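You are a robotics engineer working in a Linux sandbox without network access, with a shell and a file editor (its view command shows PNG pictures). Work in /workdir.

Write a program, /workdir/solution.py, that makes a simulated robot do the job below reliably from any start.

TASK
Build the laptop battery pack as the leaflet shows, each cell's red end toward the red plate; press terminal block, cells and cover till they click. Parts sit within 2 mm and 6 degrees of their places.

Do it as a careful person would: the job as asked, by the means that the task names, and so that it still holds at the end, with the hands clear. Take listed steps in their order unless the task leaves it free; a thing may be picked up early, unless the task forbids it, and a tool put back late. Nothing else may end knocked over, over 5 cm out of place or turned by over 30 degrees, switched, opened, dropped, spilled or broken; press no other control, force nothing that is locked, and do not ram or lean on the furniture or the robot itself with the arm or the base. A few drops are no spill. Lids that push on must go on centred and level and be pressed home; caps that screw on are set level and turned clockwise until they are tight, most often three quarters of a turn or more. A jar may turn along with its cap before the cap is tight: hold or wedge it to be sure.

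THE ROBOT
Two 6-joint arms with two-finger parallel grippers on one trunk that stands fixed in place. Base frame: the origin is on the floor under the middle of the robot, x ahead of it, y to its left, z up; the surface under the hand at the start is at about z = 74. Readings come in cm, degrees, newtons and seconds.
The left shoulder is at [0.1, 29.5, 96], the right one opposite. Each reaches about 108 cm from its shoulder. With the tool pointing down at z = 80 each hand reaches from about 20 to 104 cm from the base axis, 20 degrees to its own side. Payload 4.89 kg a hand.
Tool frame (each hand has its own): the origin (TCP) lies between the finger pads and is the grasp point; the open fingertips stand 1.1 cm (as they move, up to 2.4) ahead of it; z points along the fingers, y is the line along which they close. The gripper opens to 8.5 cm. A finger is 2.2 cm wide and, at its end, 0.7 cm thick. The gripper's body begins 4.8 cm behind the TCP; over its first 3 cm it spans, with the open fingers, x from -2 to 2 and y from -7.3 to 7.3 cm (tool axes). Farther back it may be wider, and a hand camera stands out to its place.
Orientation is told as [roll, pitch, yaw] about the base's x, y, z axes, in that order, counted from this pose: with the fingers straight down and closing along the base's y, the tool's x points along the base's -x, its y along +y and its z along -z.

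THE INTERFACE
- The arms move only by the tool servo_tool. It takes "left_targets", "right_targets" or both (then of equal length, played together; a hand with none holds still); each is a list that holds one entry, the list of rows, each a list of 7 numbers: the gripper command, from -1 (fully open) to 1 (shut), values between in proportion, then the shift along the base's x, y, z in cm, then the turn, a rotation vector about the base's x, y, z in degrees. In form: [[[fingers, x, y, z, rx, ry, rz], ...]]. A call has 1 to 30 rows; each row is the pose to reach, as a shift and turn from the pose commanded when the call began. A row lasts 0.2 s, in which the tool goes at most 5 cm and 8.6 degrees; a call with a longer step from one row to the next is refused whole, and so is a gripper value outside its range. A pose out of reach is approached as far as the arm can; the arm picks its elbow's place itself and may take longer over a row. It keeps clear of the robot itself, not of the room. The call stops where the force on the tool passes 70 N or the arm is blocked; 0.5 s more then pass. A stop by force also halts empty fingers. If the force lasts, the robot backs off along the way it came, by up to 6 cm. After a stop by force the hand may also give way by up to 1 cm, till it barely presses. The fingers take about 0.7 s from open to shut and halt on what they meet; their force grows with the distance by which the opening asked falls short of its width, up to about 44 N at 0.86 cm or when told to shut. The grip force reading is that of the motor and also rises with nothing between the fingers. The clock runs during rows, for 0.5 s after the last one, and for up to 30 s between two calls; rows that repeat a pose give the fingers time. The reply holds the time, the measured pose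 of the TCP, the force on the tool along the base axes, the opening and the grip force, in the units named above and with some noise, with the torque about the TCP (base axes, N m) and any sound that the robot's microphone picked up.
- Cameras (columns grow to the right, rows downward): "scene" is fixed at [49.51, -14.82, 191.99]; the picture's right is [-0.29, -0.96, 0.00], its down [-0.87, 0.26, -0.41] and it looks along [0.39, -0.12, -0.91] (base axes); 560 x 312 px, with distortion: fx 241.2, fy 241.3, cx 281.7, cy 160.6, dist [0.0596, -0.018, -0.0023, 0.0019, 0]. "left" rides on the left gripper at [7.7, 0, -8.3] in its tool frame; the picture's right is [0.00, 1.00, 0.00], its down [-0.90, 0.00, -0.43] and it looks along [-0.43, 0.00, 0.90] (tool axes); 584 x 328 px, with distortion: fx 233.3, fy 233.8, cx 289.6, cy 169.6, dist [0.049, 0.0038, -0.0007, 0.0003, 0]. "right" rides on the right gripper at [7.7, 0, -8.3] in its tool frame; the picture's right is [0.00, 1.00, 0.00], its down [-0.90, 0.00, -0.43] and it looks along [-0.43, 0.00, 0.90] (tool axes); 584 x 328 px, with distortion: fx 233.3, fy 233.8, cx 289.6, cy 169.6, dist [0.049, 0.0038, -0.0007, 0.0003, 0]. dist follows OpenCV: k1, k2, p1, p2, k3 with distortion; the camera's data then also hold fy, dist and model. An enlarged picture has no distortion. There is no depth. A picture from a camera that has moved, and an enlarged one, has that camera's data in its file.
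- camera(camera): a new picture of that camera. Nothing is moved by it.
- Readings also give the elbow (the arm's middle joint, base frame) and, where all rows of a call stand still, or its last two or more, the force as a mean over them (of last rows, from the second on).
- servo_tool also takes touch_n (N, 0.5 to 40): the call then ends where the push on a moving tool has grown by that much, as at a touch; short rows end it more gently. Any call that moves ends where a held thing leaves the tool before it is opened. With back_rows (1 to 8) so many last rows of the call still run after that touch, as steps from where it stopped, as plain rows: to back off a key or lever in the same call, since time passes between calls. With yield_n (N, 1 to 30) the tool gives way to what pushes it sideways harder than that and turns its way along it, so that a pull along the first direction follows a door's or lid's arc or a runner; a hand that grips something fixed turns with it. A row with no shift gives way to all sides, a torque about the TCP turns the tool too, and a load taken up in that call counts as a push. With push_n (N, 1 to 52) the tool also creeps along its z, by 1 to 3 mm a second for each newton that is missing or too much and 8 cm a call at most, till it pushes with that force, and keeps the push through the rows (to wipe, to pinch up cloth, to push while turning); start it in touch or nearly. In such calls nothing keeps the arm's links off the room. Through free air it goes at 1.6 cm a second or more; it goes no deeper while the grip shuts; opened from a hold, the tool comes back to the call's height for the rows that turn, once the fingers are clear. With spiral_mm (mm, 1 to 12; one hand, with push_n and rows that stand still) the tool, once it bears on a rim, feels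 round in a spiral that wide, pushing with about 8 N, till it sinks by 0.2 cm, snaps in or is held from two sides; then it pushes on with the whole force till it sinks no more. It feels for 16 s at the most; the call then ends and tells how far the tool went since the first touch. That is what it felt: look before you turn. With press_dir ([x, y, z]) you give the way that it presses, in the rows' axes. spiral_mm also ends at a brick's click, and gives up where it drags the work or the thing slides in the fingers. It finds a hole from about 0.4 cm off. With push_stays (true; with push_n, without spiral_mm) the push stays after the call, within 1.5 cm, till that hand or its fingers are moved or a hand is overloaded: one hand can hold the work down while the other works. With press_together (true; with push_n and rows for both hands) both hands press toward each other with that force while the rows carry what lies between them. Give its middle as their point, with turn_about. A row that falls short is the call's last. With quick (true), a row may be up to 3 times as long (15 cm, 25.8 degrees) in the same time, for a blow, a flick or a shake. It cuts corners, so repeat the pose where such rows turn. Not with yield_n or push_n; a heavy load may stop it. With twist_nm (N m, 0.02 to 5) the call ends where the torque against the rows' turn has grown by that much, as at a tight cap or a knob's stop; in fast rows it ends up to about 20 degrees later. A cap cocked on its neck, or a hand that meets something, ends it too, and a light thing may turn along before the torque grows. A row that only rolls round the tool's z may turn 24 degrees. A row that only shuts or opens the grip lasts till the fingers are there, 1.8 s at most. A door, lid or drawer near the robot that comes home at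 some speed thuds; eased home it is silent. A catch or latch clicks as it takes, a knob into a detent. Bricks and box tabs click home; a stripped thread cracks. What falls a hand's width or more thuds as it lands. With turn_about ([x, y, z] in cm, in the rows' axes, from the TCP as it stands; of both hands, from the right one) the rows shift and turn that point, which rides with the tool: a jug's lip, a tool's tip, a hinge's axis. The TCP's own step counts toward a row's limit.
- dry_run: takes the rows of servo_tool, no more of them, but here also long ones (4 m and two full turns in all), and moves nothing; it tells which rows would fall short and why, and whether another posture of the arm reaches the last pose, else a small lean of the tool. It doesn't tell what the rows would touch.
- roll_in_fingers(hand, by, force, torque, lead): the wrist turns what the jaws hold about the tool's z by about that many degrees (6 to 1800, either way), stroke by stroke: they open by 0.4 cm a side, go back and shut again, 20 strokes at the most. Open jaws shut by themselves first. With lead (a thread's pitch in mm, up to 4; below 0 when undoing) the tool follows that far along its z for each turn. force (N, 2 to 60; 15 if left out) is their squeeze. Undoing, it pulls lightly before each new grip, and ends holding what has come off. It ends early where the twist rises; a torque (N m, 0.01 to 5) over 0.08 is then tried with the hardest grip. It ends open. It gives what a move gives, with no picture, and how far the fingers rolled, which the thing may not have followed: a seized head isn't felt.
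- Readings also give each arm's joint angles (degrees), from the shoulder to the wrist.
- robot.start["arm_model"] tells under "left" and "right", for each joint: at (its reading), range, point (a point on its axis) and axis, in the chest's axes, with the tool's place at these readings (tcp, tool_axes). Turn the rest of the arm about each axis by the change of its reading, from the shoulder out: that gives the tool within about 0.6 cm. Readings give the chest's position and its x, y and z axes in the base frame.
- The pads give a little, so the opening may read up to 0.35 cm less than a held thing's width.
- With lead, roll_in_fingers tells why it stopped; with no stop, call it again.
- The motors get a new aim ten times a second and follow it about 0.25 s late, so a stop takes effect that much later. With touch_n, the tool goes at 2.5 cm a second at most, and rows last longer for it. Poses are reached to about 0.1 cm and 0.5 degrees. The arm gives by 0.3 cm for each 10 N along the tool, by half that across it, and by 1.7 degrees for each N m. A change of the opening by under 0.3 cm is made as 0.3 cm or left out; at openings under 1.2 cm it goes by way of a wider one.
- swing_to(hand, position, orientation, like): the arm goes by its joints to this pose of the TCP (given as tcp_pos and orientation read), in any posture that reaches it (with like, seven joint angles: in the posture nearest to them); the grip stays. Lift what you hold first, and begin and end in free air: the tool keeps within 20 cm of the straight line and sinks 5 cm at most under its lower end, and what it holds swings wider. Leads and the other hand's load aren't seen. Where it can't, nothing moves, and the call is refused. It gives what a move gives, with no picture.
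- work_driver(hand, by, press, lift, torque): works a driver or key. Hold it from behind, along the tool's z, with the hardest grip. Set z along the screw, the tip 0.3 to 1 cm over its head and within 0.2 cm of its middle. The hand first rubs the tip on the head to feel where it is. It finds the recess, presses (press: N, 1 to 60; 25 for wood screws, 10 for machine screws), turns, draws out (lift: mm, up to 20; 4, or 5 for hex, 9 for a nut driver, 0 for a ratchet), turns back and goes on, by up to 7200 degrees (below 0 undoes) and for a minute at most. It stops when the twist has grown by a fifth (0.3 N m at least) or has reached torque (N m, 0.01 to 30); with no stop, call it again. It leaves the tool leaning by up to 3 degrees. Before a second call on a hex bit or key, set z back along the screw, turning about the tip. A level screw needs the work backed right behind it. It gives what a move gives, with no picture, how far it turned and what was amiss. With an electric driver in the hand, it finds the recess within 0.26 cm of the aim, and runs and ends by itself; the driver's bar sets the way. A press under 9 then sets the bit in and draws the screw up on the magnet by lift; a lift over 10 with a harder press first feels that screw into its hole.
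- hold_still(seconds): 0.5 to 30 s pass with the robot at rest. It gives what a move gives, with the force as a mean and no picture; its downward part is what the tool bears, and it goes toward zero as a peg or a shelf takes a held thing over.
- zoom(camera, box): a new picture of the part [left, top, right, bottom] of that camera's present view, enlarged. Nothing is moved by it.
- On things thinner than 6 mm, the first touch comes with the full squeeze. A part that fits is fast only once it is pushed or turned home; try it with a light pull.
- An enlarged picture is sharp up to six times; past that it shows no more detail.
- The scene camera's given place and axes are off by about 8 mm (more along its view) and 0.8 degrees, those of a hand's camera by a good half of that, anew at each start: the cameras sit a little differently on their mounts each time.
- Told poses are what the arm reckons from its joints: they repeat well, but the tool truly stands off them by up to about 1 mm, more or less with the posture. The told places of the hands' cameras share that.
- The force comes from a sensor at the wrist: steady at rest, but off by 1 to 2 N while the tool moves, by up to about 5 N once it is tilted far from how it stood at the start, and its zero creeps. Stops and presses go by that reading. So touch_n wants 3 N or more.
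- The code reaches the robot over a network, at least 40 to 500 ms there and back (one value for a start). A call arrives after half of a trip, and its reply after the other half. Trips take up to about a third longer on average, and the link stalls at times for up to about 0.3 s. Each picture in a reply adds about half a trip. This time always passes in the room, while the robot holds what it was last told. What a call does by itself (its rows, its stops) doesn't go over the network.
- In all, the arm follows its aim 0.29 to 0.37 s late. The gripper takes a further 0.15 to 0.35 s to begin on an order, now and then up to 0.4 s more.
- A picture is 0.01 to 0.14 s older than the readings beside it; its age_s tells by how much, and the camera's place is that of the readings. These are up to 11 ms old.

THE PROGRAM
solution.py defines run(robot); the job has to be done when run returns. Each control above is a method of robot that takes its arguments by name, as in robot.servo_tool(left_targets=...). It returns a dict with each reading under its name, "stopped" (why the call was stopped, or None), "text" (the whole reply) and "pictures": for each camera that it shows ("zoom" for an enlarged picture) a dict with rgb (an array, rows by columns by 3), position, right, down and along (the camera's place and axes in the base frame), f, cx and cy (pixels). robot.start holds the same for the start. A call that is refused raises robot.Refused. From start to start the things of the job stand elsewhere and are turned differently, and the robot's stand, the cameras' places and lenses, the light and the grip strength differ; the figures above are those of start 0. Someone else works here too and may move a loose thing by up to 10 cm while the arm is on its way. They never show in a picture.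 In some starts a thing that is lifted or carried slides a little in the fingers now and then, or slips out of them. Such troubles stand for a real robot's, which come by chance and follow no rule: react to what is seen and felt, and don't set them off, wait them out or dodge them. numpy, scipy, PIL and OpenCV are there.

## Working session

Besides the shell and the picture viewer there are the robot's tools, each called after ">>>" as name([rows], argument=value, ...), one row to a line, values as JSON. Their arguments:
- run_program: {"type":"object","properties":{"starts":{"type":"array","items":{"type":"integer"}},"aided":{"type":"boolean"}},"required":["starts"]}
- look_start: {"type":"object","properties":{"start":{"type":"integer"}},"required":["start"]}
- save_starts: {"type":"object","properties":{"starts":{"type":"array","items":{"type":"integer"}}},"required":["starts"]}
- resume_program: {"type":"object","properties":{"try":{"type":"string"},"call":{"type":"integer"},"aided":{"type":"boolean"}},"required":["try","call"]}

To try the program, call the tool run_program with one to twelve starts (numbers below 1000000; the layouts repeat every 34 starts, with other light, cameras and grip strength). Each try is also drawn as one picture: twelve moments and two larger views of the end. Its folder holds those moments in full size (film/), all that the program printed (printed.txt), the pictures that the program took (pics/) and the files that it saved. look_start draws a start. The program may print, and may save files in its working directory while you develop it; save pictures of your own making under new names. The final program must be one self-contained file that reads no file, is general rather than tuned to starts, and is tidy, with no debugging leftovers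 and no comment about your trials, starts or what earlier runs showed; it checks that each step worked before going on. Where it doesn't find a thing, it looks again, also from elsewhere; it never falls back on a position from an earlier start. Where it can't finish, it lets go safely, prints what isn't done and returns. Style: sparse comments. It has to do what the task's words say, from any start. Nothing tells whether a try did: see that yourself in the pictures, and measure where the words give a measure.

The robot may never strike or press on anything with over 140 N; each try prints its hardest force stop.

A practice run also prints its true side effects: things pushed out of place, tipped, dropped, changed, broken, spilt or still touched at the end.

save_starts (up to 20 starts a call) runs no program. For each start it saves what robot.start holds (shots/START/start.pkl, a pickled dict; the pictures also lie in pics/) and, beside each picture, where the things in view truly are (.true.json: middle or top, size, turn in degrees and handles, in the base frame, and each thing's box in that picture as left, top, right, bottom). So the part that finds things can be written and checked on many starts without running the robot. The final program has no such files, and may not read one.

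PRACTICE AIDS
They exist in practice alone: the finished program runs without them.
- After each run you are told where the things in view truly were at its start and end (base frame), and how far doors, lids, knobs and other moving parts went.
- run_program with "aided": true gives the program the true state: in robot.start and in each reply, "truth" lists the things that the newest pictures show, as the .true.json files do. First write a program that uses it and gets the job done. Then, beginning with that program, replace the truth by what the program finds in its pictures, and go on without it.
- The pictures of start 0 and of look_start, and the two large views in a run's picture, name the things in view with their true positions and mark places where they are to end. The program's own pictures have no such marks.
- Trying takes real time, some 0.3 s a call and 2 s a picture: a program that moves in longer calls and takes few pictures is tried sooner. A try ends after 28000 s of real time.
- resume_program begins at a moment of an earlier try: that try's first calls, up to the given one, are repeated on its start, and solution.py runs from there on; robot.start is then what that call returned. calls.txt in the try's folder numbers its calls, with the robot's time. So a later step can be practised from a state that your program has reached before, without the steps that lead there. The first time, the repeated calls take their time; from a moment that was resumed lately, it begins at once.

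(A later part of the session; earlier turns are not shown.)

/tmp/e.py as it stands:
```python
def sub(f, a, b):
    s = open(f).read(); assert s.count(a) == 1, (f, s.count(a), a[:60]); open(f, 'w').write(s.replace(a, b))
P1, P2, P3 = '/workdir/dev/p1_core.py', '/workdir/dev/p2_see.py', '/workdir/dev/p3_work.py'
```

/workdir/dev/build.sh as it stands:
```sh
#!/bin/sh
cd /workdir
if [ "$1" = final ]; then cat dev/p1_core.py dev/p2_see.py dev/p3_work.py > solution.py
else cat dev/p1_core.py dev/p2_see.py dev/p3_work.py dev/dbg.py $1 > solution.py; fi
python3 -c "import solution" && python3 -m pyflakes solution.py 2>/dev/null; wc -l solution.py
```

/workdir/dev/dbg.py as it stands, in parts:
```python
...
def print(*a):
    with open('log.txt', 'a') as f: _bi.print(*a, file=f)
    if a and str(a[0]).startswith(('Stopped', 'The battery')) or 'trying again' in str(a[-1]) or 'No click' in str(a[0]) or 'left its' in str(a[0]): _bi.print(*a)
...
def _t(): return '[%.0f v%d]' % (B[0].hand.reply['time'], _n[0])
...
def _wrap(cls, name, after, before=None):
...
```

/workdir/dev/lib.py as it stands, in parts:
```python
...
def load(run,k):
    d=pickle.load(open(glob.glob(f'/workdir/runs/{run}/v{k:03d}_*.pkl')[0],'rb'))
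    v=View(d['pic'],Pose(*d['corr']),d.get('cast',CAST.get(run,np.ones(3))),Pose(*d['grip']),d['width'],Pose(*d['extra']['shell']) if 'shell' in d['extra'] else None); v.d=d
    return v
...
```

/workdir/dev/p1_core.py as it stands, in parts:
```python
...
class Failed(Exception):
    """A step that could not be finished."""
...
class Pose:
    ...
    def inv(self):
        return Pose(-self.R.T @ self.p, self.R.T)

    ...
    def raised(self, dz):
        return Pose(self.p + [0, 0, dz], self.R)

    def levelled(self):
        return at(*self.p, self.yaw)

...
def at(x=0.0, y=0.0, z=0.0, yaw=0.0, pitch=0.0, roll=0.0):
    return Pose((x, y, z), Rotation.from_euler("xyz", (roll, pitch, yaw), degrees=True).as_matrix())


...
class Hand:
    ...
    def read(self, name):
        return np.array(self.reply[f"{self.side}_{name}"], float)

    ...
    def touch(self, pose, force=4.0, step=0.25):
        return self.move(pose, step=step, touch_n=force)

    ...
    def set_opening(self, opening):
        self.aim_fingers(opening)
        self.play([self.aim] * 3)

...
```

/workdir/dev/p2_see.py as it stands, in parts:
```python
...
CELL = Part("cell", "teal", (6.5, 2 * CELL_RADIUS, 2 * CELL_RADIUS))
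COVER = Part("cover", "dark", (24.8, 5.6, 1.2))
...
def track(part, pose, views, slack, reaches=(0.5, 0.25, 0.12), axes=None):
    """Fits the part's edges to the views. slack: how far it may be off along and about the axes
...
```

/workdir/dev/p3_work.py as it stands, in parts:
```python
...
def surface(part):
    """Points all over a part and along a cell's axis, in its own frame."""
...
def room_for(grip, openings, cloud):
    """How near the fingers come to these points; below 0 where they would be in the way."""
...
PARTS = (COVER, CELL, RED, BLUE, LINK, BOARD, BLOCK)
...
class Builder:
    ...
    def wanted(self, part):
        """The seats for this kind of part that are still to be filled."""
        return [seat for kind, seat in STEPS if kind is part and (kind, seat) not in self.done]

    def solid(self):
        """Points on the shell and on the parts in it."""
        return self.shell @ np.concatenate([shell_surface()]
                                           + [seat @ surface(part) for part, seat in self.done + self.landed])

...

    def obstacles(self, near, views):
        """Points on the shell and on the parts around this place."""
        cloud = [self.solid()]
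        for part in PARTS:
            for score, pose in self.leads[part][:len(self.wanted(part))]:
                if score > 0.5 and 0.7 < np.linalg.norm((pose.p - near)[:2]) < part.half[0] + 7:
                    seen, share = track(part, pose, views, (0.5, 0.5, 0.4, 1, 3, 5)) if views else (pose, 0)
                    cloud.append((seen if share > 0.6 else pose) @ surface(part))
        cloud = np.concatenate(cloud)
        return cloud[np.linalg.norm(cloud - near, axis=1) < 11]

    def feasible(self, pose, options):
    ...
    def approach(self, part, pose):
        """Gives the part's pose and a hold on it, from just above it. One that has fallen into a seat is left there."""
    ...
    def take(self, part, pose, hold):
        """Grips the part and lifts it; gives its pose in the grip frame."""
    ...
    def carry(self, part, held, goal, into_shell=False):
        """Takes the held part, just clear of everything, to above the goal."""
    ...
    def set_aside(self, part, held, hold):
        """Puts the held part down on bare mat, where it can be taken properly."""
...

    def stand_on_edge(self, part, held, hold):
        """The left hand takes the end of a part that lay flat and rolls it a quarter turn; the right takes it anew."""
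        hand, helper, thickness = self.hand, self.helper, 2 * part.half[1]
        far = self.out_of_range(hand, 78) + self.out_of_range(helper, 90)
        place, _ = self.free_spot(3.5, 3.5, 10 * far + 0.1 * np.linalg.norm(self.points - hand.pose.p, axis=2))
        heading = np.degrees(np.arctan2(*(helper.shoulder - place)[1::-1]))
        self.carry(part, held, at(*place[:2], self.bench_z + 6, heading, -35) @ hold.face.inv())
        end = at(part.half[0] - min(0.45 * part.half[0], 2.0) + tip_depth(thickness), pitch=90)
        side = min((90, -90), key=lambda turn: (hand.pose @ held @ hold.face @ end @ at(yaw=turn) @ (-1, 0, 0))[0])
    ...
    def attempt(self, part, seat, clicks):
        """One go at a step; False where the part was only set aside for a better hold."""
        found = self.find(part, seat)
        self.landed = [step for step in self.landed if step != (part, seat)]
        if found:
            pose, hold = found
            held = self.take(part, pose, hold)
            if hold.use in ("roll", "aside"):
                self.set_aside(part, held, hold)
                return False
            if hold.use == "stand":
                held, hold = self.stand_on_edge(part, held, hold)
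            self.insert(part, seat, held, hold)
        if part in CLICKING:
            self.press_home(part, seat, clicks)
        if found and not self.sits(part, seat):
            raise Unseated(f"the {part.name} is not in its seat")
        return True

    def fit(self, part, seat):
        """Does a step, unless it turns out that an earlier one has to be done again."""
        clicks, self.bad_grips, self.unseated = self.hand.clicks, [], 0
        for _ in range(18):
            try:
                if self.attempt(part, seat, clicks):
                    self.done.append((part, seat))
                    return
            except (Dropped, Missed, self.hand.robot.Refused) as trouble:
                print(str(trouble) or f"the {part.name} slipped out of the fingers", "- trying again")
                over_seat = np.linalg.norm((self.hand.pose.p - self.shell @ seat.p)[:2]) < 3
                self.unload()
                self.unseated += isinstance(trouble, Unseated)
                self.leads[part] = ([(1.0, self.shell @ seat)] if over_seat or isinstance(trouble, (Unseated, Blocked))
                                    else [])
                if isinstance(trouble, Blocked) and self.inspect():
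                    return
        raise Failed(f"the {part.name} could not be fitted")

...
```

```bash
cd /workdir && ls runs | tail -12; d=$(ls -d runs/047_start59*); grep -n "=====\|FORCED" $d/log.txt | head -30; awk 'NR>=1 && NR<=110' $d/log.txt | cut -c1-200
```

```text
046_start170
046_start245
046_start362
046_start434
047_start54
047_start55
047_start57
047_start59
047_start61
047_start63
047_start64
047_start65
4:[50 v10] ===== 0 plus plate
12:[114 v17]  ! FORCED DROP at (7.80 -5.56 6.04 | 0.0 0.2 90.0)
[47 v10]  ! early touch 0.91 [ 0.  -0.1  1.1] [ 0.01 -0.04  0.01]
      press 4 z 3.30 [-0.1 -0.5  3.2] [0.03 0.01 0.01]
shell (72.00 -21.93 74.74 | 0.0 0.0 -90.0) corr (0.06 0.24 -0.44 | 0.2 -0.2 -0.2) cast [1.   1.   0.97] [(array([1.07, 0.5 , 0.46]), -90.0)]
[50 v10] ===== 0 plus plate
[60 v14] survey cove:0.80,0.45 cell:0.74,0.73,0.72,0.72,0.71,0.71,0.54 plus:0.82,0.38 minu:0.88 link:0.95,0.93 prot:0.77,0.17 term:0.91,0.69
[93 v15]  rec1 (-9.26 -12.94 0.49 | 21.2 -13.3 79.8) 0.83 true-est [-0.12 -0.44  0.39] yaw 7.1 tilt 0
[96 v16]  rec2 (-8.84 -13.17 0.72 | -0.0 -0.1 86.9) 0.65 true-est [-0.02 -0.1  -0.06] yaw 0.1 tilt 0
[100 v17]  rec3 (-8.84 -13.17 0.71 | 0.1 -0.1 87.0) 0.75 true-est [-0.02 -0.1  -0.05] yaw 0.0 tilt 0
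[100 v17]  hold (0.00 0.00 2.55 | 0.0 0.0 0.0) open 1.74 fit yaw -3
[110 v17]  taken 0.40
      route [ -9. -13.] [-3. -6.] [11. -6.] [11.  0.]
[114 v17]  ! FORCED DROP at (7.80 -5.56 6.04 | 0.0 0.2 90.0)
the plus plate slipped out of the fingers - trying again
[117 v18]  rec1 (10.57 0.09 0.72 | 0.0 0.0 90.0) -1.00 true-est [-5.89 12.4  -1.26] yaw -6.0 tilt 90
[127 v22] survey cove:0.87,0.48 cell:0.74,0.73,0.72,0.72,0.71,0.71,0.45 plus:1.21,0.38 minu:0.87 link:0.95,0.94 prot:0.78 term:0.91,0.72
[159 v23]  rec1 (-1.83 -5.81 -0.45 | -89.8 0.3 83.9) 0.93 true-est [0.   0.08 0.  ] yaw 0.1 tilt 90
[162 v24]  rec2 (-1.86 -5.78 -0.52 | 89.9 -0.0 83.6) 0.91 true-est [-0.01 -0.02  0.02] yaw 0.3 tilt 90
[165 v25]  rec3 (-1.87 -5.79 -0.52 | 89.9 -0.2 83.7) 0.93 true-est [-0.01 -0.02  0.03] yaw 0.3 tilt 90
[165 v25]  hold (-0.71 2.36 0.00 | -90.0 0.0 0.0) open 3.10 stand yaw -6
[169 v25]  ! early touch 1.76 [0.  0.4 1.4] [-0.06 -0.03  0.01]
      press 3 z 3.28 [-0.4  0.8  3.7] [-0.09 -0.01  0.  ]
the plus plate was not gripped - trying again
[182 v29] survey cove:0.85,0.47 cell:0.74,0.73,0.72,0.72,0.71,0.71,0.47 plus:1.24,0.38 minu:0.86 link:0.95,0.91 prot:0.76 term:0.93,0.71
[213 v30]  rec1 (-1.85 -5.81 -0.46 | -89.8 0.3 83.9) 0.97 true-est [ 0.01  0.08 -0.01] yaw 0.1 tilt 90
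[215 v31]  rec2 (-1.86 -5.79 -0.50 | 90.0 -0.0 83.6) 0.94 true-est [-0.01 -0.04  0.03] yaw 0.4 tilt 90
[223 v32]  rec3 (-1.86 -5.80 -0.49 | -89.9 0.1 83.5) 0.94 true-est [ 0.    0.05 -0.02] yaw 0.4 tilt 90
[223 v32]  hold (1.49 -2.32 0.00 | -90.0 0.0 -180.0) open 3.10 stand yaw 174
[227 v32]  ! early touch 1.78 [-0.1  0.   1. ] [ 0.01 -0.03  0.02]
      press 3 z 3.31 [0.1 0.  1.4] [ 0.   -0.04  0.02]
the plus plate was not gripped - trying again
[244 v36] survey cove:0.87,0.48 cell:0.74,0.73,0.72,0.72,0.71,0.71,0.46 plus:1.23,0.38 minu:0.88 link:0.95,0.91 prot:0.75,0.15 term:0.90,0.71
[273 v37]  rec1 (-1.84 -5.80 -0.44 | -89.7 0.2 83.8) 0.97 true-est [ 0.    0.1  -0.01] yaw 0.2 tilt 90
[275 v38]  rec2 (-1.87 -5.79 -0.49 | 90.0 0.0 83.6) 0.93 true-est [-0.01 -0.05  0.03] yaw 0.4 tilt 90
[278 v39]  rec3 (-1.87 -5.79 -0.49 | 90.0 -0.1 83.6) 0.95 true-est [-0.01 -0.05  0.03] yaw 0.4 tilt 90
[278 v39]  hold (-1.49 2.32 0.00 | -90.0 0.0 0.0) open 3.10 stand yaw -6
[283 v39]  ! early touch 1.73 [ 0.4 -0.3  1.4] [0.03 0.02 0.02]
      press 3 z 3.25 [-0.1  0.1  3.1] [0.02 0.   0.01]
the plus plate was not gripped - trying again
[296 v43] survey cove:0.88,0.48 cell:0.74,0.73,0.72,0.72,0.71,0.71,0.46 plus:1.25,0.38 minu:0.89 link:0.94,0.91 prot:0.75,0.14 term:0.91,0.68
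[323 v44]  rec1 (-1.83 -5.78 -0.44 | -89.7 0.2 83.8) 0.97 true-est [-0.02  0.1   0.  ] yaw 0.2 tilt 90
[325 v45]  rec2 (-1.89 -5.71 -0.60 | -89.9 -0.3 83.6) 0.94 true-est [-0.09 -0.06 -0.07] yaw 0.4 tilt 90
[330 v46]  rec3 (-1.90 -5.72 -0.58 | -89.7 -0.3 83.6) 0.86 true-est [-0.07 -0.04 -0.07] yaw 0.4 tilt 90
[330 v46]  hold (0.00 -2.22 0.00 | 90.0 -90.0 0.0) open 5.58 aside yaw 84
[335 v46]  ! early touch 1.36 [ 0.2 -0.3  1.1] [0.05 0.   0.01]
      press 3 z 2.67 [-0.2 -0.7  2.9] [ 0.09 -0.07  0.01]
the plus plate was not gripped - trying again
[349 v50] survey cove:0.86,0.47 cell:0.74,0.73,0.72,0.72,0.71,0.71,0.46 plus:1.24,0.38 minu:0.87 link:0.95,0.92 prot:0.75,0.16 term:0.95,0.70
[376 v51]  rec1 (-1.85 -5.79 -0.46 | -89.8 0.3 83.8) 0.93 true-est [-0.01  0.08 -0.01] yaw 0.1 tilt 90
[378 v52]  rec2 (-1.87 -5.77 -0.53 | 90.0 -0.0 83.5) 0.92 true-est [-0.02 -0.01  0.04] yaw 0.4 tilt 90
[386 v53]  rec3 (-1.86 -5.78 -0.52 | -89.9 0.2 83.1) 0.93 true-est [-0.02  0.02 -0.03] yaw 0.8 tilt 90
[386 v53]  hold (0.71 -2.35 0.00 | -90.0 0.0 -180.0) open 3.10 stand yaw 173
[390 v53]  ! early touch 1.82 [ 0.1 -0.1  0.4] [0.03 0.02 0.  ]
      press 3 z 3.34 [-0.4  0.4  3. ] [-0.04 -0.01 -0.01]
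the plus plate was not gripped - trying again
[408 v57] survey cove:0.85,0.47 cell:0.74,0.73,0.72,0.72,0.71,0.71,0.46 plus:1.23,0.38 minu:0.85 link:0.95,0.90 prot:0.80 term:0.94,0.69
[434 v58]  rec1 (-1.85 -5.80 -0.44 | -89.8 0.3 83.9) 0.96 true-est [ 0.    0.1  -0.01] yaw 0.0 tilt 90
[436 v59]  rec2 (-1.86 -5.79 -0.48 | 89.9 0.0 83.6) 0.94 true-est [-0.01 -0.06  0.03] yaw 0.3 tilt 90
[442 v60]  rec3 (-1.86 -5.79 -0.47 | 89.9 0.0 83.6) 0.88 true-est [-0.01 -0.07  0.02] yaw 0.4 tilt 90
[442 v60]  hold (-0.00 2.29 -0.57 | -180.0 50.0 -90.0) open 5.58 aside yaw 84
[446 v60]  ! early touch 1.33 [-0.4  0.4  1.4] [-0.12 -0.1   0.05]
      press 3 z 2.61 [-1.5  0.7  0.5] [-0.02 -0.01  0.04]
the plus plate was not gripped - trying again
[461 v64] survey cove:0.89,0.48 cell:0.74,0.73,0.72,0.72,0.71,0.71,0.46 plus:1.25,0.39 minu:0.89 link:0.93,0.90 prot:0.77 term:0.96,0.71
[488 v65]  rec1 (-1.85 -5.81 -0.45 | -89.8 0.3 83.9) 0.97 true-est [ 0.01  0.09 -0.01] yaw 0.1 tilt 90
[490 v66]  rec2 (-1.85 -5.79 -0.47 | -90.0 0.1 83.7) 0.89 true-est [-0.01  0.07 -0.02] yaw 0.3 tilt 90
[494 v67]  rec3 (-1.86 -5.79 -0.47 | 89.9 -0.1 83.7) 0.92 true-est [-0.   -0.07  0.03] yaw 0.3 tilt 90
[494 v67]  hold (0.70 2.44 0.00 | -90.0 0.0 -40.0) open 3.10 aside yaw -6
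[497 v67]  ! early touch 1.64 [ 0.9  0.1 -0.5] [0.01 0.16 0.02]
      press 3 z 3.34 [1.9 0.1 2.1] [-0.01  0.22  0.  ]
the plus plate was not gripped - trying again
[510 v71] survey cove:0.87,0.47 cell:0.74,0.73,0.72,0.72,0.71,0.71,0.46 plus:1.24,0.38 minu:0.87 link:0.92,0.91 prot:0.77,0.17 term:0.95,0.71
[537 v72]  rec1 (-1.85 -5.83 -0.46 | -89.8 0.3 83.9) 0.94 true-est [ 0.03  0.08 -0.01] yaw 0.1 tilt 90
[539 v73]  rec2 (-1.87 -5.80 -0.50 | 90.0 0.0 83.7) 0.93 true-est [ 0.01 -0.04  0.03] yaw 0.3 tilt 90
[544 v74]  rec3 (-1.87 -5.81 -0.49 | -89.8 0.0 83.7) 0.91 true-est [ 0.01  0.05 -0.03] yaw 0.3 tilt 90
[544 v74]  hold (-0.00 -2.12 -0.50 | 90.0 -90.0 0.0) open 5.58 aside yaw 84
      press 3 z 2.15 [ 0.1 -0.1  3.2] [0.   0.03 0.02]
the plus plate was not gripped - trying again
[564 v78] survey cove:0.86,0.47 cell:0.74,0.73,0.72,0.72,0.71,0.71,0.45 plus:1.25,0.37 minu:0.89 link:0.95,0.89 prot:0.79,0.18 term:0.91,0.68
[589 v79]  rec1 (-1.89 -5.79 -0.44 | -89.8 0.2 83.8) 0.94 true-est [-0.01  0.1  -0.05] yaw 0.2 tilt 90
[592 v80]  rec2 (-1.90 -5.78 -0.48 | 90.0 0.1 83.6) 0.91 true-est [-0.01 -0.06  0.07] yaw 0.4 tilt 90
[598 v81]  rec3 (-1.89 -5.78 -0.49 | 89.9 0.1 83.5) 0.82 true-est [-0.02 -0.05  0.06] yaw 0.5 tilt 90
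[598 v81]  hold (-0.00 2.31 0.57 | -0.0 -50.0 -90.0) open 5.58 aside yaw -97
      press 3 z 2.28 [0.7 0.  3.7] [-0.01  0.03  0.12]
the plus plate was not gripped - trying again
[619 v85] survey cove:0.85,0.48 cell:0.74,0.73,0.72,0.72,0.71,0.71,0.45 plus:1.24,0.40 minu:0.85 link:0.96,0.94 prot:0.75,0.19 term:0.97,0.70
[645 v86]  rec1 (-1.85 -5.79 -0.44 | -89.7 0.2 83.8) 0.93 true-est [-0.01  0.1  -0.02] yaw 0.2 tilt 90
[647 v87]  rec2 (-1.87 -5.78 -0.48 | -90.0 -0.0 83.5) 0.90 true-est [-0.02  0.06 -0.04] yaw 0.4 tilt 90
[651 v88]  rec3 (-1.87 -5.78 -0.50 | 90.0 -0.2 83.6) 0.91 true-est [-0.02 -0.04  0.03] yaw 0.4 tilt 90
[651 v88]  hold (-1.47 2.50 0.00 | -90.0 0.0 38.0) open 3.10 aside yaw -6
[654 v88]  ! early touch 1.66 [-0.4  0.4  1.8] [0.   0.05 0.02]
      press 3 z 3.41 [-0.3  0.6  4.1] [-0.02  0.06  0.03]
the plus plate was not gripped - trying again
[668 v92] survey cove:0.89,0.49 cell:0.74,0.73,0.72,0.72,0.71,0.71,0.46 plus:1.23,0.37 minu:0.87 link:0.96,0.91 prot:0.80,0.17 term:0.94,0.70
[695 v93]  rec1 (-1.85 -5.83 -0.45 | -89.8 0.3 83.9) 0.97 true-est [ 0.03  0.09 -0.01] yaw 0.1 tilt 90
[697 v94]  rec2 (-1.88 -5.79 -0.53 | 90.0 -0.2 83.7) 0.92 true-est [-0.01 -0.01  0.05] yaw 0.3 tilt 90
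[700 v95]  rec3 (-1.88 -5.78 -0.52 | 90.0 -0.2 83.7) 0.94 true-est [-0.02 -0.02  0.05] yaw 0.3 tilt 90
[700 v95]  hold (-1.49 2.35 0.00 | -90.0 0.0 0.0) open 3.10 stand yaw -6
[704 v95]  ! early touch 1.76 [ 0.5 -0.2  0.9] [0.04 0.04 0.  ]
      press 3 z 3.28 [0.2 0.  3. ] [0.04 0.06 0.01]
the plus plate was not gripped - trying again
[717 v99] survey cove:0.88,0.48 cell:0.74,0.73,0.72,0.72,0.71,0.71,0.46 plus:1.25,0.41 minu:0.85 link:0.96,0.90 prot:0.78,0.15 term:0.94,0.70
[743 v100]  rec1 (-1.86 -5.80 -0.45 | -89.8 0.3 83.8) 0.96 true-est [-0.    0.09 -0.03] yaw 0.2 tilt 90
[745 v101]  rec2 (-1.88 -5.79 -0.50 | 90.0 0.1 83.6) 0.95 true-est [-0.   -0.04  0.05] yaw 0.4 tilt 90
[749 v102]  rec3 (-1.88 -5.79 -0.50 | 90.0 -0.1 83.7) 0.94 true-est [-0.01 -0.04  0.05] yaw 0.3 tilt 90
[749 v102]  hold (2.96 2.49 0.00 | -90.0 0.0 -38.0) open 3.10 aside yaw -6
[753 v102]  ! early touch 1.53 [ 1.5 -0.3  0.2] [0.03 0.2  0.  ]
      press 3 z 3.27 [ 0.9 -0.4  2.3] [0.07 0.18 0.  ]
the plus plate was not gripped - trying again
[766 v106] survey cove:0.87,0.49 cell:0.74,0.73,0.72,0.72,0.71,0.71,0.46 plus:1.23,0.40 minu:0.85 link:0.94,0.91 prot:0.77,0.18 term:0.94,0.72
[798 v107]  rec1 (-1.83 -5.79 -0.45 | -89.8 0.3 83.8) 0.96 true-est [-0.02  0.09  0.  ] yaw 0.1 tilt 90
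```

```bash
cd /workdir && cat /tmp/e.py; cp dev/p3_work.py /tmp/p3_before_room.py; cat > /tmp/ed1.py <<'EOF'
exec(open('/tmp/e.py').read())
sub(P3, '''    def obstacles(self, near, views):
        """Points on the shell and on the parts around this place."""
        cloud = [self.solid()]
        for part in PARTS:
            for score, pose in self.leads[part][:len(self.wanted(part))]:
                if score > 0.5 and 0.7 < np.linalg.norm((pose.p - near)[:2]) < part.half[0] + 7:
                    seen, share = track(part, pose, views, (0.5, 0.5, 0.4, 1, 3, 5)) if views else (pose, 0)
                    cloud.append((seen if share > 0.6 else pose) @ surface(part))
        cloud = np.concatenate(cloud)
        return cloud[np.linalg.norm(cloud - near, axis=1) < 11]
''', '''    def neighbours(self, near):
        """The loose parts around this place, as (part, pose)."""
        return [(part, pose) for part in PARTS for score, pose in self.leads[part][:len(self.wanted(part))]
                if score > 0.5 and 0.7 < np.linalg.norm((pose.p - near)[:2]) < part.half[0] + 7]

    def obstacles(self, near, views):
        """Points on the shell and on the parts around this place."""
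        cloud = [self.solid()]
        for part, pose in self.neighbours(near):
            seen, share = track(part, pose, views, (0.5, 0.5, 0.4, 1, 3, 5))
            cloud.append((seen if share > 0.6 else pose) @ surface(part))
        cloud = np.concatenate(cloud)
        return cloud[np.linalg.norm(cloud - near, axis=1) < 11]
''')
sub(P3, '''    def stand_on_edge(self, part, held, hold):''', '''    def make_room(self, pose, hold):
        """Moves aside a loose part that is in the way of this hold; whether there was one."""
        for part, place in self.neighbours(pose.p):
            room = room_for(pose @ hold.grip, (hold.opening, hold.width), place @ surface(part))
            found = part is not COVER and room < 0.1 and self.approach(part, place)
            if found:
                self.set_aside(part, self.take(part, *found), found[1])
                self.bad_grips = []
                return True
        return False

    def stand_on_edge(self, part, held, hold):''')
sub(P3, '''        """One go at a step; False where the part was only set aside for a better hold."""''',
 '''        """One go at a step; False where something was only set aside for a better hold."""''')
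sub(P3, '''            pose, hold = found
            held = self.take(part, pose, hold)
''', '''            pose, hold = found
            if len(self.bad_grips) > 1 and self.make_room(pose, hold):
                return False
            held = self.take(part, pose, hold)
''')
sub(P3, '''f"the {part.name} slipped out of the fingers"''', '''f"the {self.load[0].name} slipped out of the fingers"''')
EOF
python3 /tmp/ed1.py; grep -n "choose_hold(\|obstacles(" dev/*.py | head
```

```text
def sub(f, a, b):
    s = open(f).read(); assert s.count(a) == 1, (f, s.count(a), a[:60]); open(f, 'w').write(s.replace(a, b))
P1, P2, P3 = '/workdir/dev/p1_core.py', '/workdir/dev/p2_see.py', '/workdir/dev/p3_work.py'
dev/final_v1.py:1134:    def obstacles(self, near, views):
dev/final_v1.py:1163:    def choose_hold(self, part, pose, views, stay=False):
dev/final_v1.py:1170:        cloud, best = self.obstacles(pose.p, views), (np.inf, None)
dev/final_v1.py:1211:            hold = self.choose_hold(part, pose, views, stay=views != sides)
dev/final_v2.py:1147:    def obstacles(self, near, views):
dev/final_v2.py:1176:    def choose_hold(self, part, pose, views, stay=False):
dev/final_v2.py:1183:        cloud, best = self.obstacles(pose.p, views), (np.inf, None)
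dev/final_v2.py:1224:            hold = self.choose_hold(part, pose, views, stay=views != sides)
dev/p3_old.py:171:    def obstacles(self, near, views):
dev/p3_old.py:182:    def choose_hold(self, part, pose, views, stay=False):
```

```bash
cd /workdir && cat > dev/x_hem.py <<'EOF'


_hm = dict(n=set())
_ins = Builder.insert
def _ih(self, part, seat, held, hold):
    k = len(self.done)
    if k in (0, 2) and k not in _hm['n']:
        _hm['n'].add(k)
        cells = [p for s, p in self.leads[CELL][:6]]
        cloud = [c @ surface(CELL) for c in cells]
        best = None
        for c in cells:
            for side in (-1, 1):
                for dx in (-2, 0, 2):
                    spot_ = c.levelled() @ at(dx, side * 2.3, 0)
                    d = []
                    for cl in cloud:
                        q = np.abs(spot_.inv() @ cl)[:, :2] - (2.1, 0.85)
                        d.append(q.max(1).min())
                    d = sorted(d)
                    y = (self.shell.inv() @ spot_.p)[1]
                    if d[0] > 0.25 and abs(y) > 5.5 and (best is None or d[1] + 0.3 * d[2] < best[0]):
                        best = (d[1] + 0.3 * d[2], spot_, d)
        ways = [at(*best[1].p[:2], self.bench_z + 2.3, best[1].yaw + t, 0, 22) for t in (0, 180)]
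        goal = min(ways, key=lambda w: abs((w @ held.inv()).yaw))
        self.carry(part, held, goal)
        self.hand.touch(goal.raised(-0.9) @ held.inv())
        print(_t(), ' ! FORCED DROP between cells', self.shell.inv() @ goal, np.round(best[2][:3], 2))
        self.hand.set_opening(1.4)
        raise Dropped
    return _ins(self, part, seat, held, hold)
Builder.insert = _ih
_wrap(Builder, 'make_room', lambda r, s, *a: print(_t(), ' ! make_room', r))
_fit0 = Builder.fit
def _ft(self, part, seat):
    if len(self.done) >= 4 and not FULL: raise Failed('harness end')
    return _fit0(self, part, seat)
Builder.fit = _ft
FULL = True
EOF
dev/build.sh dev/x_hem.py && cat dev/rep2.sh
```

```text
1810 solution.py
#!/bin/sh
# one line per start: the course of a drop test
for d in /workdir/runs/$1_start*; do printf "%s: " ${d##*start}; awk '/=====/{printf "\n  %s%s ", $4, substr($5,1,4)} /DROP/{printf "DROP(%s) ", $NF=="cradle"||$NF=="stand"||$NF=="cover"?$NF:""} / survey /{printf "S "} / rec1 /{printf "e "} / hold /{printf "%s ", $(NF-2)} /trying again/{s=$0; sub(/ - trying again/,"",s); sub(/^the (terminal block|cell|cover|link plate|plus plate|minus plate|protection board) /,"",s); printf "<%s> ", s} /Stopped|No click|left its/{printf "%s ", substr($0,1,60)}' $d/log.txt | grep -vE '^  [0-9]+[a-z]+ (S )?e fit $' | tr -d '\n'; echo; done
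```

>>> run_program(starts=[59,54,61,63], aided=true)

```text
start 59: the program ran to its end; ended at 951 s after 499 calls; force stops 0; side effects: none; picture: runs/048_start59/film.png
truly, at the start (base frame, cm): blue minus plate middle [59.0, -10.0, 75.4], turned -93.0 degrees; yellow link plate middle [58.7, -16.4, 75.4], turned -93.0 degrees; yellow link plate middle [59.2, -6.8, 75.4], turned -93.0 degrees; red plus plate middle [58.8, -13.2, 75.4], turned -93.0 degrees; protection board middle [59.4, -3.6, 75.3], turned -3.0 degrees; white terminal block middle [69.2, -2.8, 74.7], turned 106.0 degrees; lithium cell middle [63.8, -22.3, 74.9], turned 175.0 degrees; lithium cell middle [53.2, -27.9, 74.9], turned 113.0 degrees; lithium cell middle [68.5, -44.6, 74.9], turned 56.0 degrees; lithium cell middle [60.0, -40.6, 75.4], turned 121.0 degrees; lithium cell middle [57.9, -54.4, 74.9], turned 48.0 degrees; lithium cell middle [66.1, -14.1, 74.9], turned -88.0 degrees; battery pack cover middle [82.3, -20.0, 74.6], turned -87.0 degrees; cell cradle middle [60.0, -36.0, 74.5], turned -90.0 degrees; wireless card middle [38.0, -73.0, 90.1], turned -83.0 degrees; slotted parts stand middle [59.0, -10.0, 74.5], turned -93.0 degrees
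truly, at the end (base frame, cm): blue minus plate middle [72.1, -11.4, 75.5], turned -90.0 degrees; yellow link plate middle [72.1, -25.5, 75.5], turned -90.0 degrees; yellow link plate middle [72.1, -18.5, 75.5], turned -90.0 degrees; red plus plate middle [72.2, -32.4, 75.5], turned -90.0 degrees; protection board middle [74.7, -22.0, 75.5], turned 90.0 degrees; white terminal block middle [72.6, -34.7, 75.4], turned -90.0 degrees; lithium cell middle [71.0, -15.0, 75.6], turned -90.0 degrees; lithium cell middle [73.2, -15.0, 75.6], turned -90.0 degrees; lithium cell middle [71.0, -29.0, 75.6], turned -90.0 degrees; lithium cell middle [73.2, -29.0, 75.6], turned -90.0 degrees; lithium cell middle [73.2, -22.0, 75.6], turned -90.0 degrees; lithium cell middle [71.0, -22.0, 75.6], turned -90.0 degrees; battery pack cover middle [72.6, -23.0, 76.1], turned -90.0 degrees; battery pack shell middle [72.6, -23.0, 75.2], turned -90.0 degrees; cell cradle middle [60.0, -36.0, 74.5], turned -90.0 degrees; slotted parts stand middle [59.0, -10.0, 74.5], turned -93.0 degrees
the plus plate slipped out of the fingers - trying again
the link plate slipped out of the fingers - trying again
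the link plate slipped out of the fingers - trying again
the cell slipped out of the fingers - trying again
The battery pack is built.

start 54: the program ran to its end; ended at 910 s after 476 calls; force stops 0; side effects: none; picture: runs/048_start54/film.png
truly, at the start (base frame, cm): blue minus plate middle [55.1, -11.7, 75.4], turned -82.0 degrees; yellow link plate middle [56.0, -18.0, 75.4], turned -82.0 degrees; yellow link plate middle [54.6, -8.5, 75.4], turned -82.0 degrees; red plus plate middle [55.5, -14.9, 75.4], turned -82.0 degrees; protection board middle [54.1, -5.4, 75.3], turned 8.0 degrees; white terminal block middle [70.2, -40.5, 74.7], turned 135.0 degrees; lithium cell middle [54.6, -29.1, 75.4], turned 2.0 degrees; lithium cell middle [47.5, -20.0, 74.9], turned 72.0 degrees; lithium cell middle [46.7, -37.8, 74.9], turned -68.0 degrees; lithium cell middle [55.0, -39.3, 75.4], turned 2.0 degrees; lithium cell middle [61.8, -19.5, 74.9], turned 90.0 degrees; lithium cell middle [53.5, -55.9, 74.9], turned -155.0 degrees; battery pack cover middle [78.9, -37.0, 74.6], turned 96.0 degrees; cell cradle middle [54.9, -37.5, 74.5], turned -88.0 degrees; slotted parts stand middle [55.1, -11.7, 74.5], turned -82.0 degrees; battery pack shell middle [67.5, -23.0, 75.2], turned -90.0 degrees
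truly, at the end (base frame, cm): blue minus plate middle [67.1, -11.5, 75.5], turned -90.0 degrees; yellow link plate middle [67.2, -25.5, 75.5], turned -90.0 degrees; yellow link plate middle [67.1, -18.5, 75.5], turned -90.0 degrees; red plus plate middle [67.2, -32.5, 75.5], turned -90.0 degrees; protection board middle [69.7, -22.0, 75.5], turned 90.0 degrees; white terminal block middle [67.6, -34.7, 75.4], turned -90.0 degrees; lithium cell middle [66.0, -15.0, 75.6], turned -91.0 degrees; lithium cell middle [68.2, -22.0, 75.6], turned -90.0 degrees; lithium cell middle [68.2, -15.0, 75.6], turned -90.0 degrees; lithium cell middle [66.0, -22.0, 75.6], turned -91.0 degrees; lithium cell middle [66.0, -29.0, 75.6], turned -90.0 degrees; battery pack cover middle [67.6, -23.0, 76.1], turned -90.0 degrees; battery pack shell middle [67.6, -23.0, 75.2], turned -90.0 degrees; slotted parts stand middle [55.1, -11.7, 74.5], turned -82.0 degrees; cell cradle middle [54.9, -37.5, 74.5], turned -88.0 degrees; battery leaflet middle [97.3, -30.0, 87.3], turned -82.0 degrees
the plus plate slipped out of the fingers - trying again
the link plate slipped out of the fingers - trying again
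The battery pack is built.

start 61: the program ran to its end; ended at 1294 s after 660 calls; force stops 0; side effects: none; picture: runs/048_start61/film.png
truly, at the start (base frame, cm): blue minus plate middle [63.5, -9.5, 75.4], turned -102.0 degrees; yellow link plate middle [62.2, -15.7, 75.4], turned -102.0 degrees; yellow link plate middle [64.2, -6.3, 75.4], turned -102.0 degrees; red plus plate middle [62.9, -12.6, 75.4], turned -102.0 degrees; protection board middle [64.8, -3.2, 75.3], turned -12.0 degrees; white terminal block middle [59.4, -26.0, 74.7], turned -26.0 degrees; lithium cell middle [68.4, -58.8, 74.9], turned 17.0 degrees; lithium cell middle [55.9, -17.5, 74.9], turned -97.0 degrees; lithium cell middle [66.5, -27.9, 75.4], turned -117.0 degrees; lithium cell middle [81.8, -45.1, 74.9], turned -63.0 degrees; lithium cell middle [66.3, -43.7, 75.4], turned 84.0 degrees; lithium cell middle [62.8, -52.0, 74.9], turned 101.0 degrees; battery pack cover middle [90.9, -23.9, 74.6], turned 86.0 degrees; slotted parts stand middle [63.5, -9.5, 74.5], turned -102.0 degrees; cell cradle middle [66.5, -33.9, 74.5], turned -92.0 degrees; laptop drive middle [27.0, -60.0, 90.3], turned -83.0 degrees
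truly, at the end (base frame, cm): blue minus plate middle [77.1, -11.4, 75.5], turned -90.0 degrees; yellow link plate middle [77.1, -25.5, 75.5], turned -90.0 degrees; yellow link plate middle [77.1, -18.5, 75.5], turned -90.0 degrees; red plus plate middle [77.2, -32.5, 75.5], turned -90.0 degrees; protection board middle [79.7, -22.0, 75.5], turned -90.0 degrees; white terminal block middle [77.6, -34.7, 75.4], turned -89.0 degrees; lithium cell middle [78.2, -15.0, 75.6], turned -90.0 degrees; lithium cell middle [76.0, -15.0, 75.6], turned -90.0 degrees; lithium cell middle [76.0, -29.0, 75.6], turned -90.0 degrees; lithium cell middle [78.2, -29.0, 75.6], turned -90.0 degrees; battery pack cover middle [77.6, -23.0, 76.1], turned -90.0 degrees; battery pack shell middle [77.6, -23.0, 75.2], turned -90.0 degrees; cell cradle middle [66.4, -33.7, 74.5], turned -91.0 degrees; slotted parts stand middle [63.5, -9.5, 74.5], turned -102.0 degrees; battery leaflet middle [107.5, -29.4, 87.3], turned -92.0 degrees
the plus plate slipped out of the fingers - trying again
the plus plate was not gripped - trying again
the plus plate slipped out of the fingers - trying again
the plus plate was not gripped - trying again
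the plus plate was not gripped - trying again
the plus plate slipped out of the fingers - trying again
the plus plate was not gripped - trying again
the plus plate slipped out of the fingers - trying again
the link plate slipped out of the fingers - trying again
the link plate slipped out of the fingers - trying again
The battery pack is built.

start 63: the program ran to its end; ended at 1636 s after 681 calls; force stops 1, the hardest at 70 N; side effects: none; picture: runs/048_start63/film.png
truly, at the start (base frame, cm): blue minus plate middle [38.6, -7.1, 75.4], turned -96.0 degrees; yellow link plate middle [37.9, -13.5, 75.4], turned -96.0 degrees; red plus plate middle [38.2, -10.3, 75.4], turned -96.0 degrees; protection board middle [39.2, -0.8, 75.3], turned -6.0 degrees; white terminal block middle [30.7, -8.3, 74.7], turned 157.0 degrees; lithium cell middle [37.5, -22.1, 74.9], turned 16.0 degrees; lithium cell middle [31.9, -32.2, 74.9], turned -105.0 degrees; lithium cell middle [51.6, -54.1, 74.9], turned -63.0 degrees; lithium cell middle [40.8, -57.6, 74.9], turned -175.0 degrees; lithium cell middle [51.7, -44.0, 74.9], turned 131.0 degrees; lithium cell middle [46.3, -44.9, 74.9], turned 87.0 degrees; battery pack cover middle [60.5, -27.4, 74.6], turned 91.0 degrees; battery pack shell middle [52.5, -23.0, 75.2], turned -90.0 degrees; wireless card middle [18.0, -73.0, 90.1], turned -83.0 degrees; slotted parts stand middle [38.6, -7.1, 74.5], turned -96.0 degrees; cell cradle middle [40.0, -36.0, 74.5], turned -90.0 degrees
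truly, at the end (base frame, cm): protection board middle [54.8, -21.9, 75.5], turned 90.0 degrees; lithium cell middle [51.0, -14.9, 75.6], turned -90.0 degrees; lithium cell middle [51.0, -28.9, 75.6], turned -90.0 degrees; battery pack cover middle [52.6, -22.9, 76.1], turned -90.0 degrees; battery pack shell middle [52.6, -22.9, 75.2], turned -90.0 degrees; battery leaflet middle [77.3, -32.3, 87.3], turned -87.0 degrees; cell cradle middle [40.1, -37.4, 74.5], turned -91.0 degrees; slotted parts stand middle [38.6, -7.1, 74.5], turned -96.0 degrees
the plus plate slipped out of the fingers - trying again
the link plate slipped out of the fingers - trying again
the link plate was not gripped - trying again
the link plate slipped out of the fingers - trying again
the link plate slipped out of the fingers - trying again
the link plate was not gripped - trying again
the link plate was not gripped - trying again
the link plate was not gripped - trying again
the link plate was not gripped - trying again
the link plate was not gripped - trying again
the link plate was not gripped - trying again
The battery pack is built.
```

```bash
cd /workdir && dev/rep2.sh 048; grep -h "make_room\|DROP" runs/048_start*/log.txt; echo; grep -n "" runs/048_start63/log.txt | sed -n '/===== 2/,/===== 3/p' | grep -v survey | cut -c1-190 | head -120
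```

```text
54:   0plus S e fit DROP() <slipped out of the fingers> S e e aside e stand   2link e fit DROP() <slipped out of the fingers> S e aside e stand   4prot e fit S 
59:   0plus S e fit DROP() <slipped out of the fingers> S e aside e stand   2link e fit DROP() <slipped out of the fingers> S e aside <slipped out of the fingers> S e stand   4prot e fit S   8cell e fit <slipped out of the fingers> S e fit 
61:   0plus S e fit DROP() <slipped out of the fingers> S e stand <was not gripped> S e aside e stand <slipped out of the fingers> S e stand <was not gripped> S e stand <was not gripped> S e stand <slipped out of the fingers> S e stand <was not gripped> S e aside e stand <slipped out of the fingers> S e stand   2link e fit DROP() <slipped out of the fingers> S e aside e stand <slipped out of the fingers> S e stand   4prot e fit S 
63:   0plus S e fit DROP() <slipped out of the fingers> S e aside e stand   2link e fit DROP() <slipped out of the fingers> S e aside <was not gripped> S e aside <slipped out of the fingers> S e aside <slipped out of the fingers> S e aside <was not gripped> S e e fit e fit   3link S e stand <was not gripped> S e stand <was not gripped> S e stand <was not gripped> S e aside <was not gripped> S e stand <was not gripped> S e aside e stand   4prot e fit S 
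[108 v17]  ! FORCED DROP between cells (15.07 -18.05 1.67 | 22.0 0.0 20.0) [0.54 1.09 4.03]
[307 v40]  ! FORCED DROP between cells (15.07 -18.22 1.67 | 22.0 -0.0 20.0) [0.54 1.17 4.17]
[108 v17]  ! FORCED DROP between cells (-2.16 -10.21 1.67 | 22.0 0.0 90.0) [0.54 1.46 6.09]
[291 v38]  ! FORCED DROP between cells (-1.99 -10.24 1.67 | 22.0 0.0 90.0) [0.54 1.6  6.03]
[106 v17]  ! FORCED DROP between cells (27.63 -12.30 1.67 | 22.0 0.0 10.0) [0.54 0.58 5.99]
[331 v48]  ! make_room False
[377 v55]  ! make_room False
[426 v62]  ! make_room False
[480 v69]  ! make_room False
[505 v72]  ! make_room False
[565 v79]  ! make_room False
[671 v90]  ! FORCED DROP between cells (23.62 -13.15 1.67 | 22.0 0.0 -0.1) [0.54 1.49 9.08]
[121 v17]  ! FORCED DROP between cells (24.86 -7.94 1.67 | 22.0 0.0 180.0) [0.54 4.09 4.47]
[324 v38]  ! FORCED DROP between cells (24.78 -7.86 1.67 | 22.0 0.0 179.9) [0.54 3.95 4.32]
[641 v75]  ! make_room True
[839 v101]  ! make_room False
[900 v108]  ! make_room False
[958 v115]  ! make_room False
[1016 v122]  ! make_room False
[1050 v125]  ! make_room False

42:[298 v35] ===== 2 link plate
43:[300 v36]  rec1 (-8.76 -14.00 0.33 | 0.2 -0.7 82.7) 0.81 true-est [-0.02 -0.23  0.41] yaw 1.3 tilt 0
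44:[303 v37]  rec2 (-8.57 -14.14 0.71 | 0.2 -0.1 84.0) 0.73 true-est [ 0.09 -0.03  0.03] yaw 0.0 tilt 0
45:[307 v38]  rec3 (-8.57 -14.14 0.70 | 0.1 -0.1 84.0) 0.80 true-est [ 0.09 -0.03  0.03] yaw 0.0 tilt 0
46:[307 v38]  hold (-0.00 0.00 2.55 | 0.0 0.0 0.0) open 1.74 fit yaw -6
47:[316 v38]  taken 0.40
48:[324 v38]  ! FORCED DROP between cells (24.78 -7.86 1.67 | 22.0 0.0 179.9) [0.54 3.95 4.32]
49:the link plate slipped out of the fingers - trying again
51:[360 v43]  rec1 (24.64 -7.40 -0.48 | -73.8 -0.5 0.1) 0.56 true-est [0.03 0.08 0.33] yaw 87.9 tilt 90
52:[364 v44]  rec2 (24.61 -7.12 -0.41 | -89.6 0.1 -3.8) 0.69 true-est [0.05 0.05 0.06] yaw -88.2 tilt 90
53:[370 v45]  rec3 (24.57 -7.14 -0.40 | -86.5 1.6 -3.4) 0.74 true-est [0.09 0.06 0.08] yaw -88.6 tilt 90
54:[370 v45]  hold (-0.00 -2.20 -0.49 | 90.0 -90.0 0.0) open 5.58 aside yaw -3
55:      press 3 z 1.71 [-0.5 -0.4  2.9] [ 0.08 -0.01  0.01]
56:      ! force right [-0.4  1.9 11.6] [ 0.35  0.04 -0.04] (44.30 -46.67 76.66 | 2.3 -3.4 -3.5)
57:the link plate was not gripped - trying again
59:[416 v50]  rec1 (24.26 -7.16 -0.05 | -71.3 2.2 -3.2) 0.58 true-est [0.21 0.45 0.07] yaw 19.2 tilt 90
60:[419 v51]  rec2 (24.40 -7.12 -0.38 | -89.8 0.8 -4.1) 0.65 true-est [0.06 0.08 0.16] yaw 20.0 tilt 90
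61:[425 v52]  rec3 (24.40 -7.11 -0.40 | -89.7 0.9 -4.0) 0.73 true-est [0.06 0.06 0.15] yaw 20.0 tilt 90
62:[425 v52]  hold (0.00 -2.23 -0.88 | 180.0 -80.0 -90.0) open 5.58 aside yaw -4
63:      press 3 z 1.88 [-0.4  0.   2.9] [0.03 0.01 0.01]
64:      ! [435] stopped in row 1 (right hand): the force on the tool passed its limit at 70 N (the readings are from after the stop); the commande []
65:the link plate slipped out of the fingers - trying again
67:[470 v57]  rec1 (24.23 -7.06 0.10 | -70.7 3.5 -3.5) 0.63 true-est [ 0.26  0.55 -0.07] yaw 19.5 tilt 90
68:[474 v58]  rec2 (24.42 -7.10 -0.42 | -89.8 0.7 -4.0) 0.68 true-est [0.04 0.04 0.14] yaw 20.0 tilt 90
69:[480 v59]  rec3 (24.40 -7.11 -0.41 | -89.8 0.5 -4.4) 0.69 true-est [0.06 0.06 0.16] yaw 20.3 tilt 90
70:[480 v59]  hold (-0.00 -2.23 -0.88 | 180.0 -80.0 -90.0) open 5.58 aside yaw -4
71:      press 3 z 1.88 [-0.4 -0.5  2.6] [ 0.09 -0.01  0.01]
72:      ! force right [-2.3  6.8 12.4] [0.41 0.06 0.  ] (44.01 -46.24 76.78 | 1.7 -10.3 -4.6)
73:the link plate slipped out of the fingers - trying again
75:[529 v64]  rec1 (24.37 -7.26 -0.27 | -72.5 0.3 -1.7) 0.67 true-est [0.09 0.27 0.23] yaw 17.7 tilt 90
76:[532 v65]  rec2 (24.41 -7.13 -0.38 | -89.8 0.6 -4.2) 0.65 true-est [0.05 0.08 0.17] yaw 20.2 tilt 90
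77:[539 v66]  rec3 (24.43 -7.15 -0.35 | 89.8 1.6 -1.2) 0.58 true-est [ 0.04 -0.11 -0.19] yaw 17.2 tilt 90
78:[539 v66]  hold (0.00 2.07 0.50 | -90.0 -90.0 0.0) open 5.58 aside yaw 179
79:      press 3 z 1.67 [-0.4 -0.1  3.1] [0.08 0.02 0.02]
80:      ! force right [ 0.   2.2 11.3] [ 0.28  0.09 -0.02] (44.46 -46.53 76.62 | -1.9 -0.1 178.6)
81:the link plate was not gripped - trying again
83:[594 v71]  rec1 (24.02 -7.12 -0.08 | -69.1 3.1 -3.0) 0.61 true-est [0.25 0.44 0.13] yaw 44.0 tilt 90
84:[597 v72]  rec2 (24.12 -7.07 -0.31 | -90.0 0.9 -0.5) 0.63 true-est [0.15 0.15 0.21] yaw 41.5 tilt 90
85:[605 v73]  rec3 (24.16 -7.00 -0.44 | -89.8 0.6 -0.5) 0.64 true-est [0.11 0.02 0.14] yaw 41.5 tilt 90
86:[612 v74]  rec1 (22.83 -5.17 0.25 | 0.0 -0.6 177.4) 1.00 true-est [-0.03 -0.11 -0.01] yaw 0.6 tilt 32
87:[620 v75]  rec2 (22.83 -5.16 0.26 | 0.0 -0.0 177.8) 0.93 true-est [-0.03 -0.1  -0.03] yaw 0.2 tilt 32
88:[620 v75]  hold (0.00 0.00 2.14 | 0.0 0.0 0.0) open 3.22 fit yaw 88
89:[629 v75]  taken 1.80
90:[641 v75]  aside (23.50 6.25 0.28 | 0.0 0.0 180.0)
91:[641 v75]  ! make_room True
92:[644 v76]  rec1 (-18.28 -12.95 0.32 | 0.1 -0.8 82.6) 0.81 true-est [-0.07 -0.15  0.42] yaw 1.3 tilt 0
93:[647 v77]  rec2 (-18.10 -13.13 0.70 | -0.1 -0.1 83.9) 0.75 true-est [0.07 0.05 0.04] yaw 0.1 tilt 0
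94:[651 v78]  rec3 (-18.11 -13.13 0.69 | 0.8 -0.1 84.1) 0.80 true-est [0.08 0.04 0.05] yaw -0.1 tilt 0
95:[651 v78]  hold (-0.00 0.00 2.55 | 0.0 0.0 0.0) open 1.74 fit yaw -6
96:[662 v78]  taken 0.40
97:      route [-18. -13.] [-16.  -7.] [ 4. -6.] [4. 0.]
98:[666 v79]  inhand (-0.00 0.05 -0.00 | 0.0 -0.0 -0.2) true-est [0.05 0.01 0.04] yaw -0.0 tilt 1
99:[670 v79]  lower True (0.05 -0.01 -0.02 | -0.1 -0.2 0.1) [ 0.3 -0.2  1. ]
100:[676 v80]  sits True (0.03 0.02 0.00 | 0.2 -0.0 -0.0) 0.90 true-est [ 0.12 -0.02 -0.01] yaw 0.0 tilt 0
101:[676 v80] ===== 3 link plate
```

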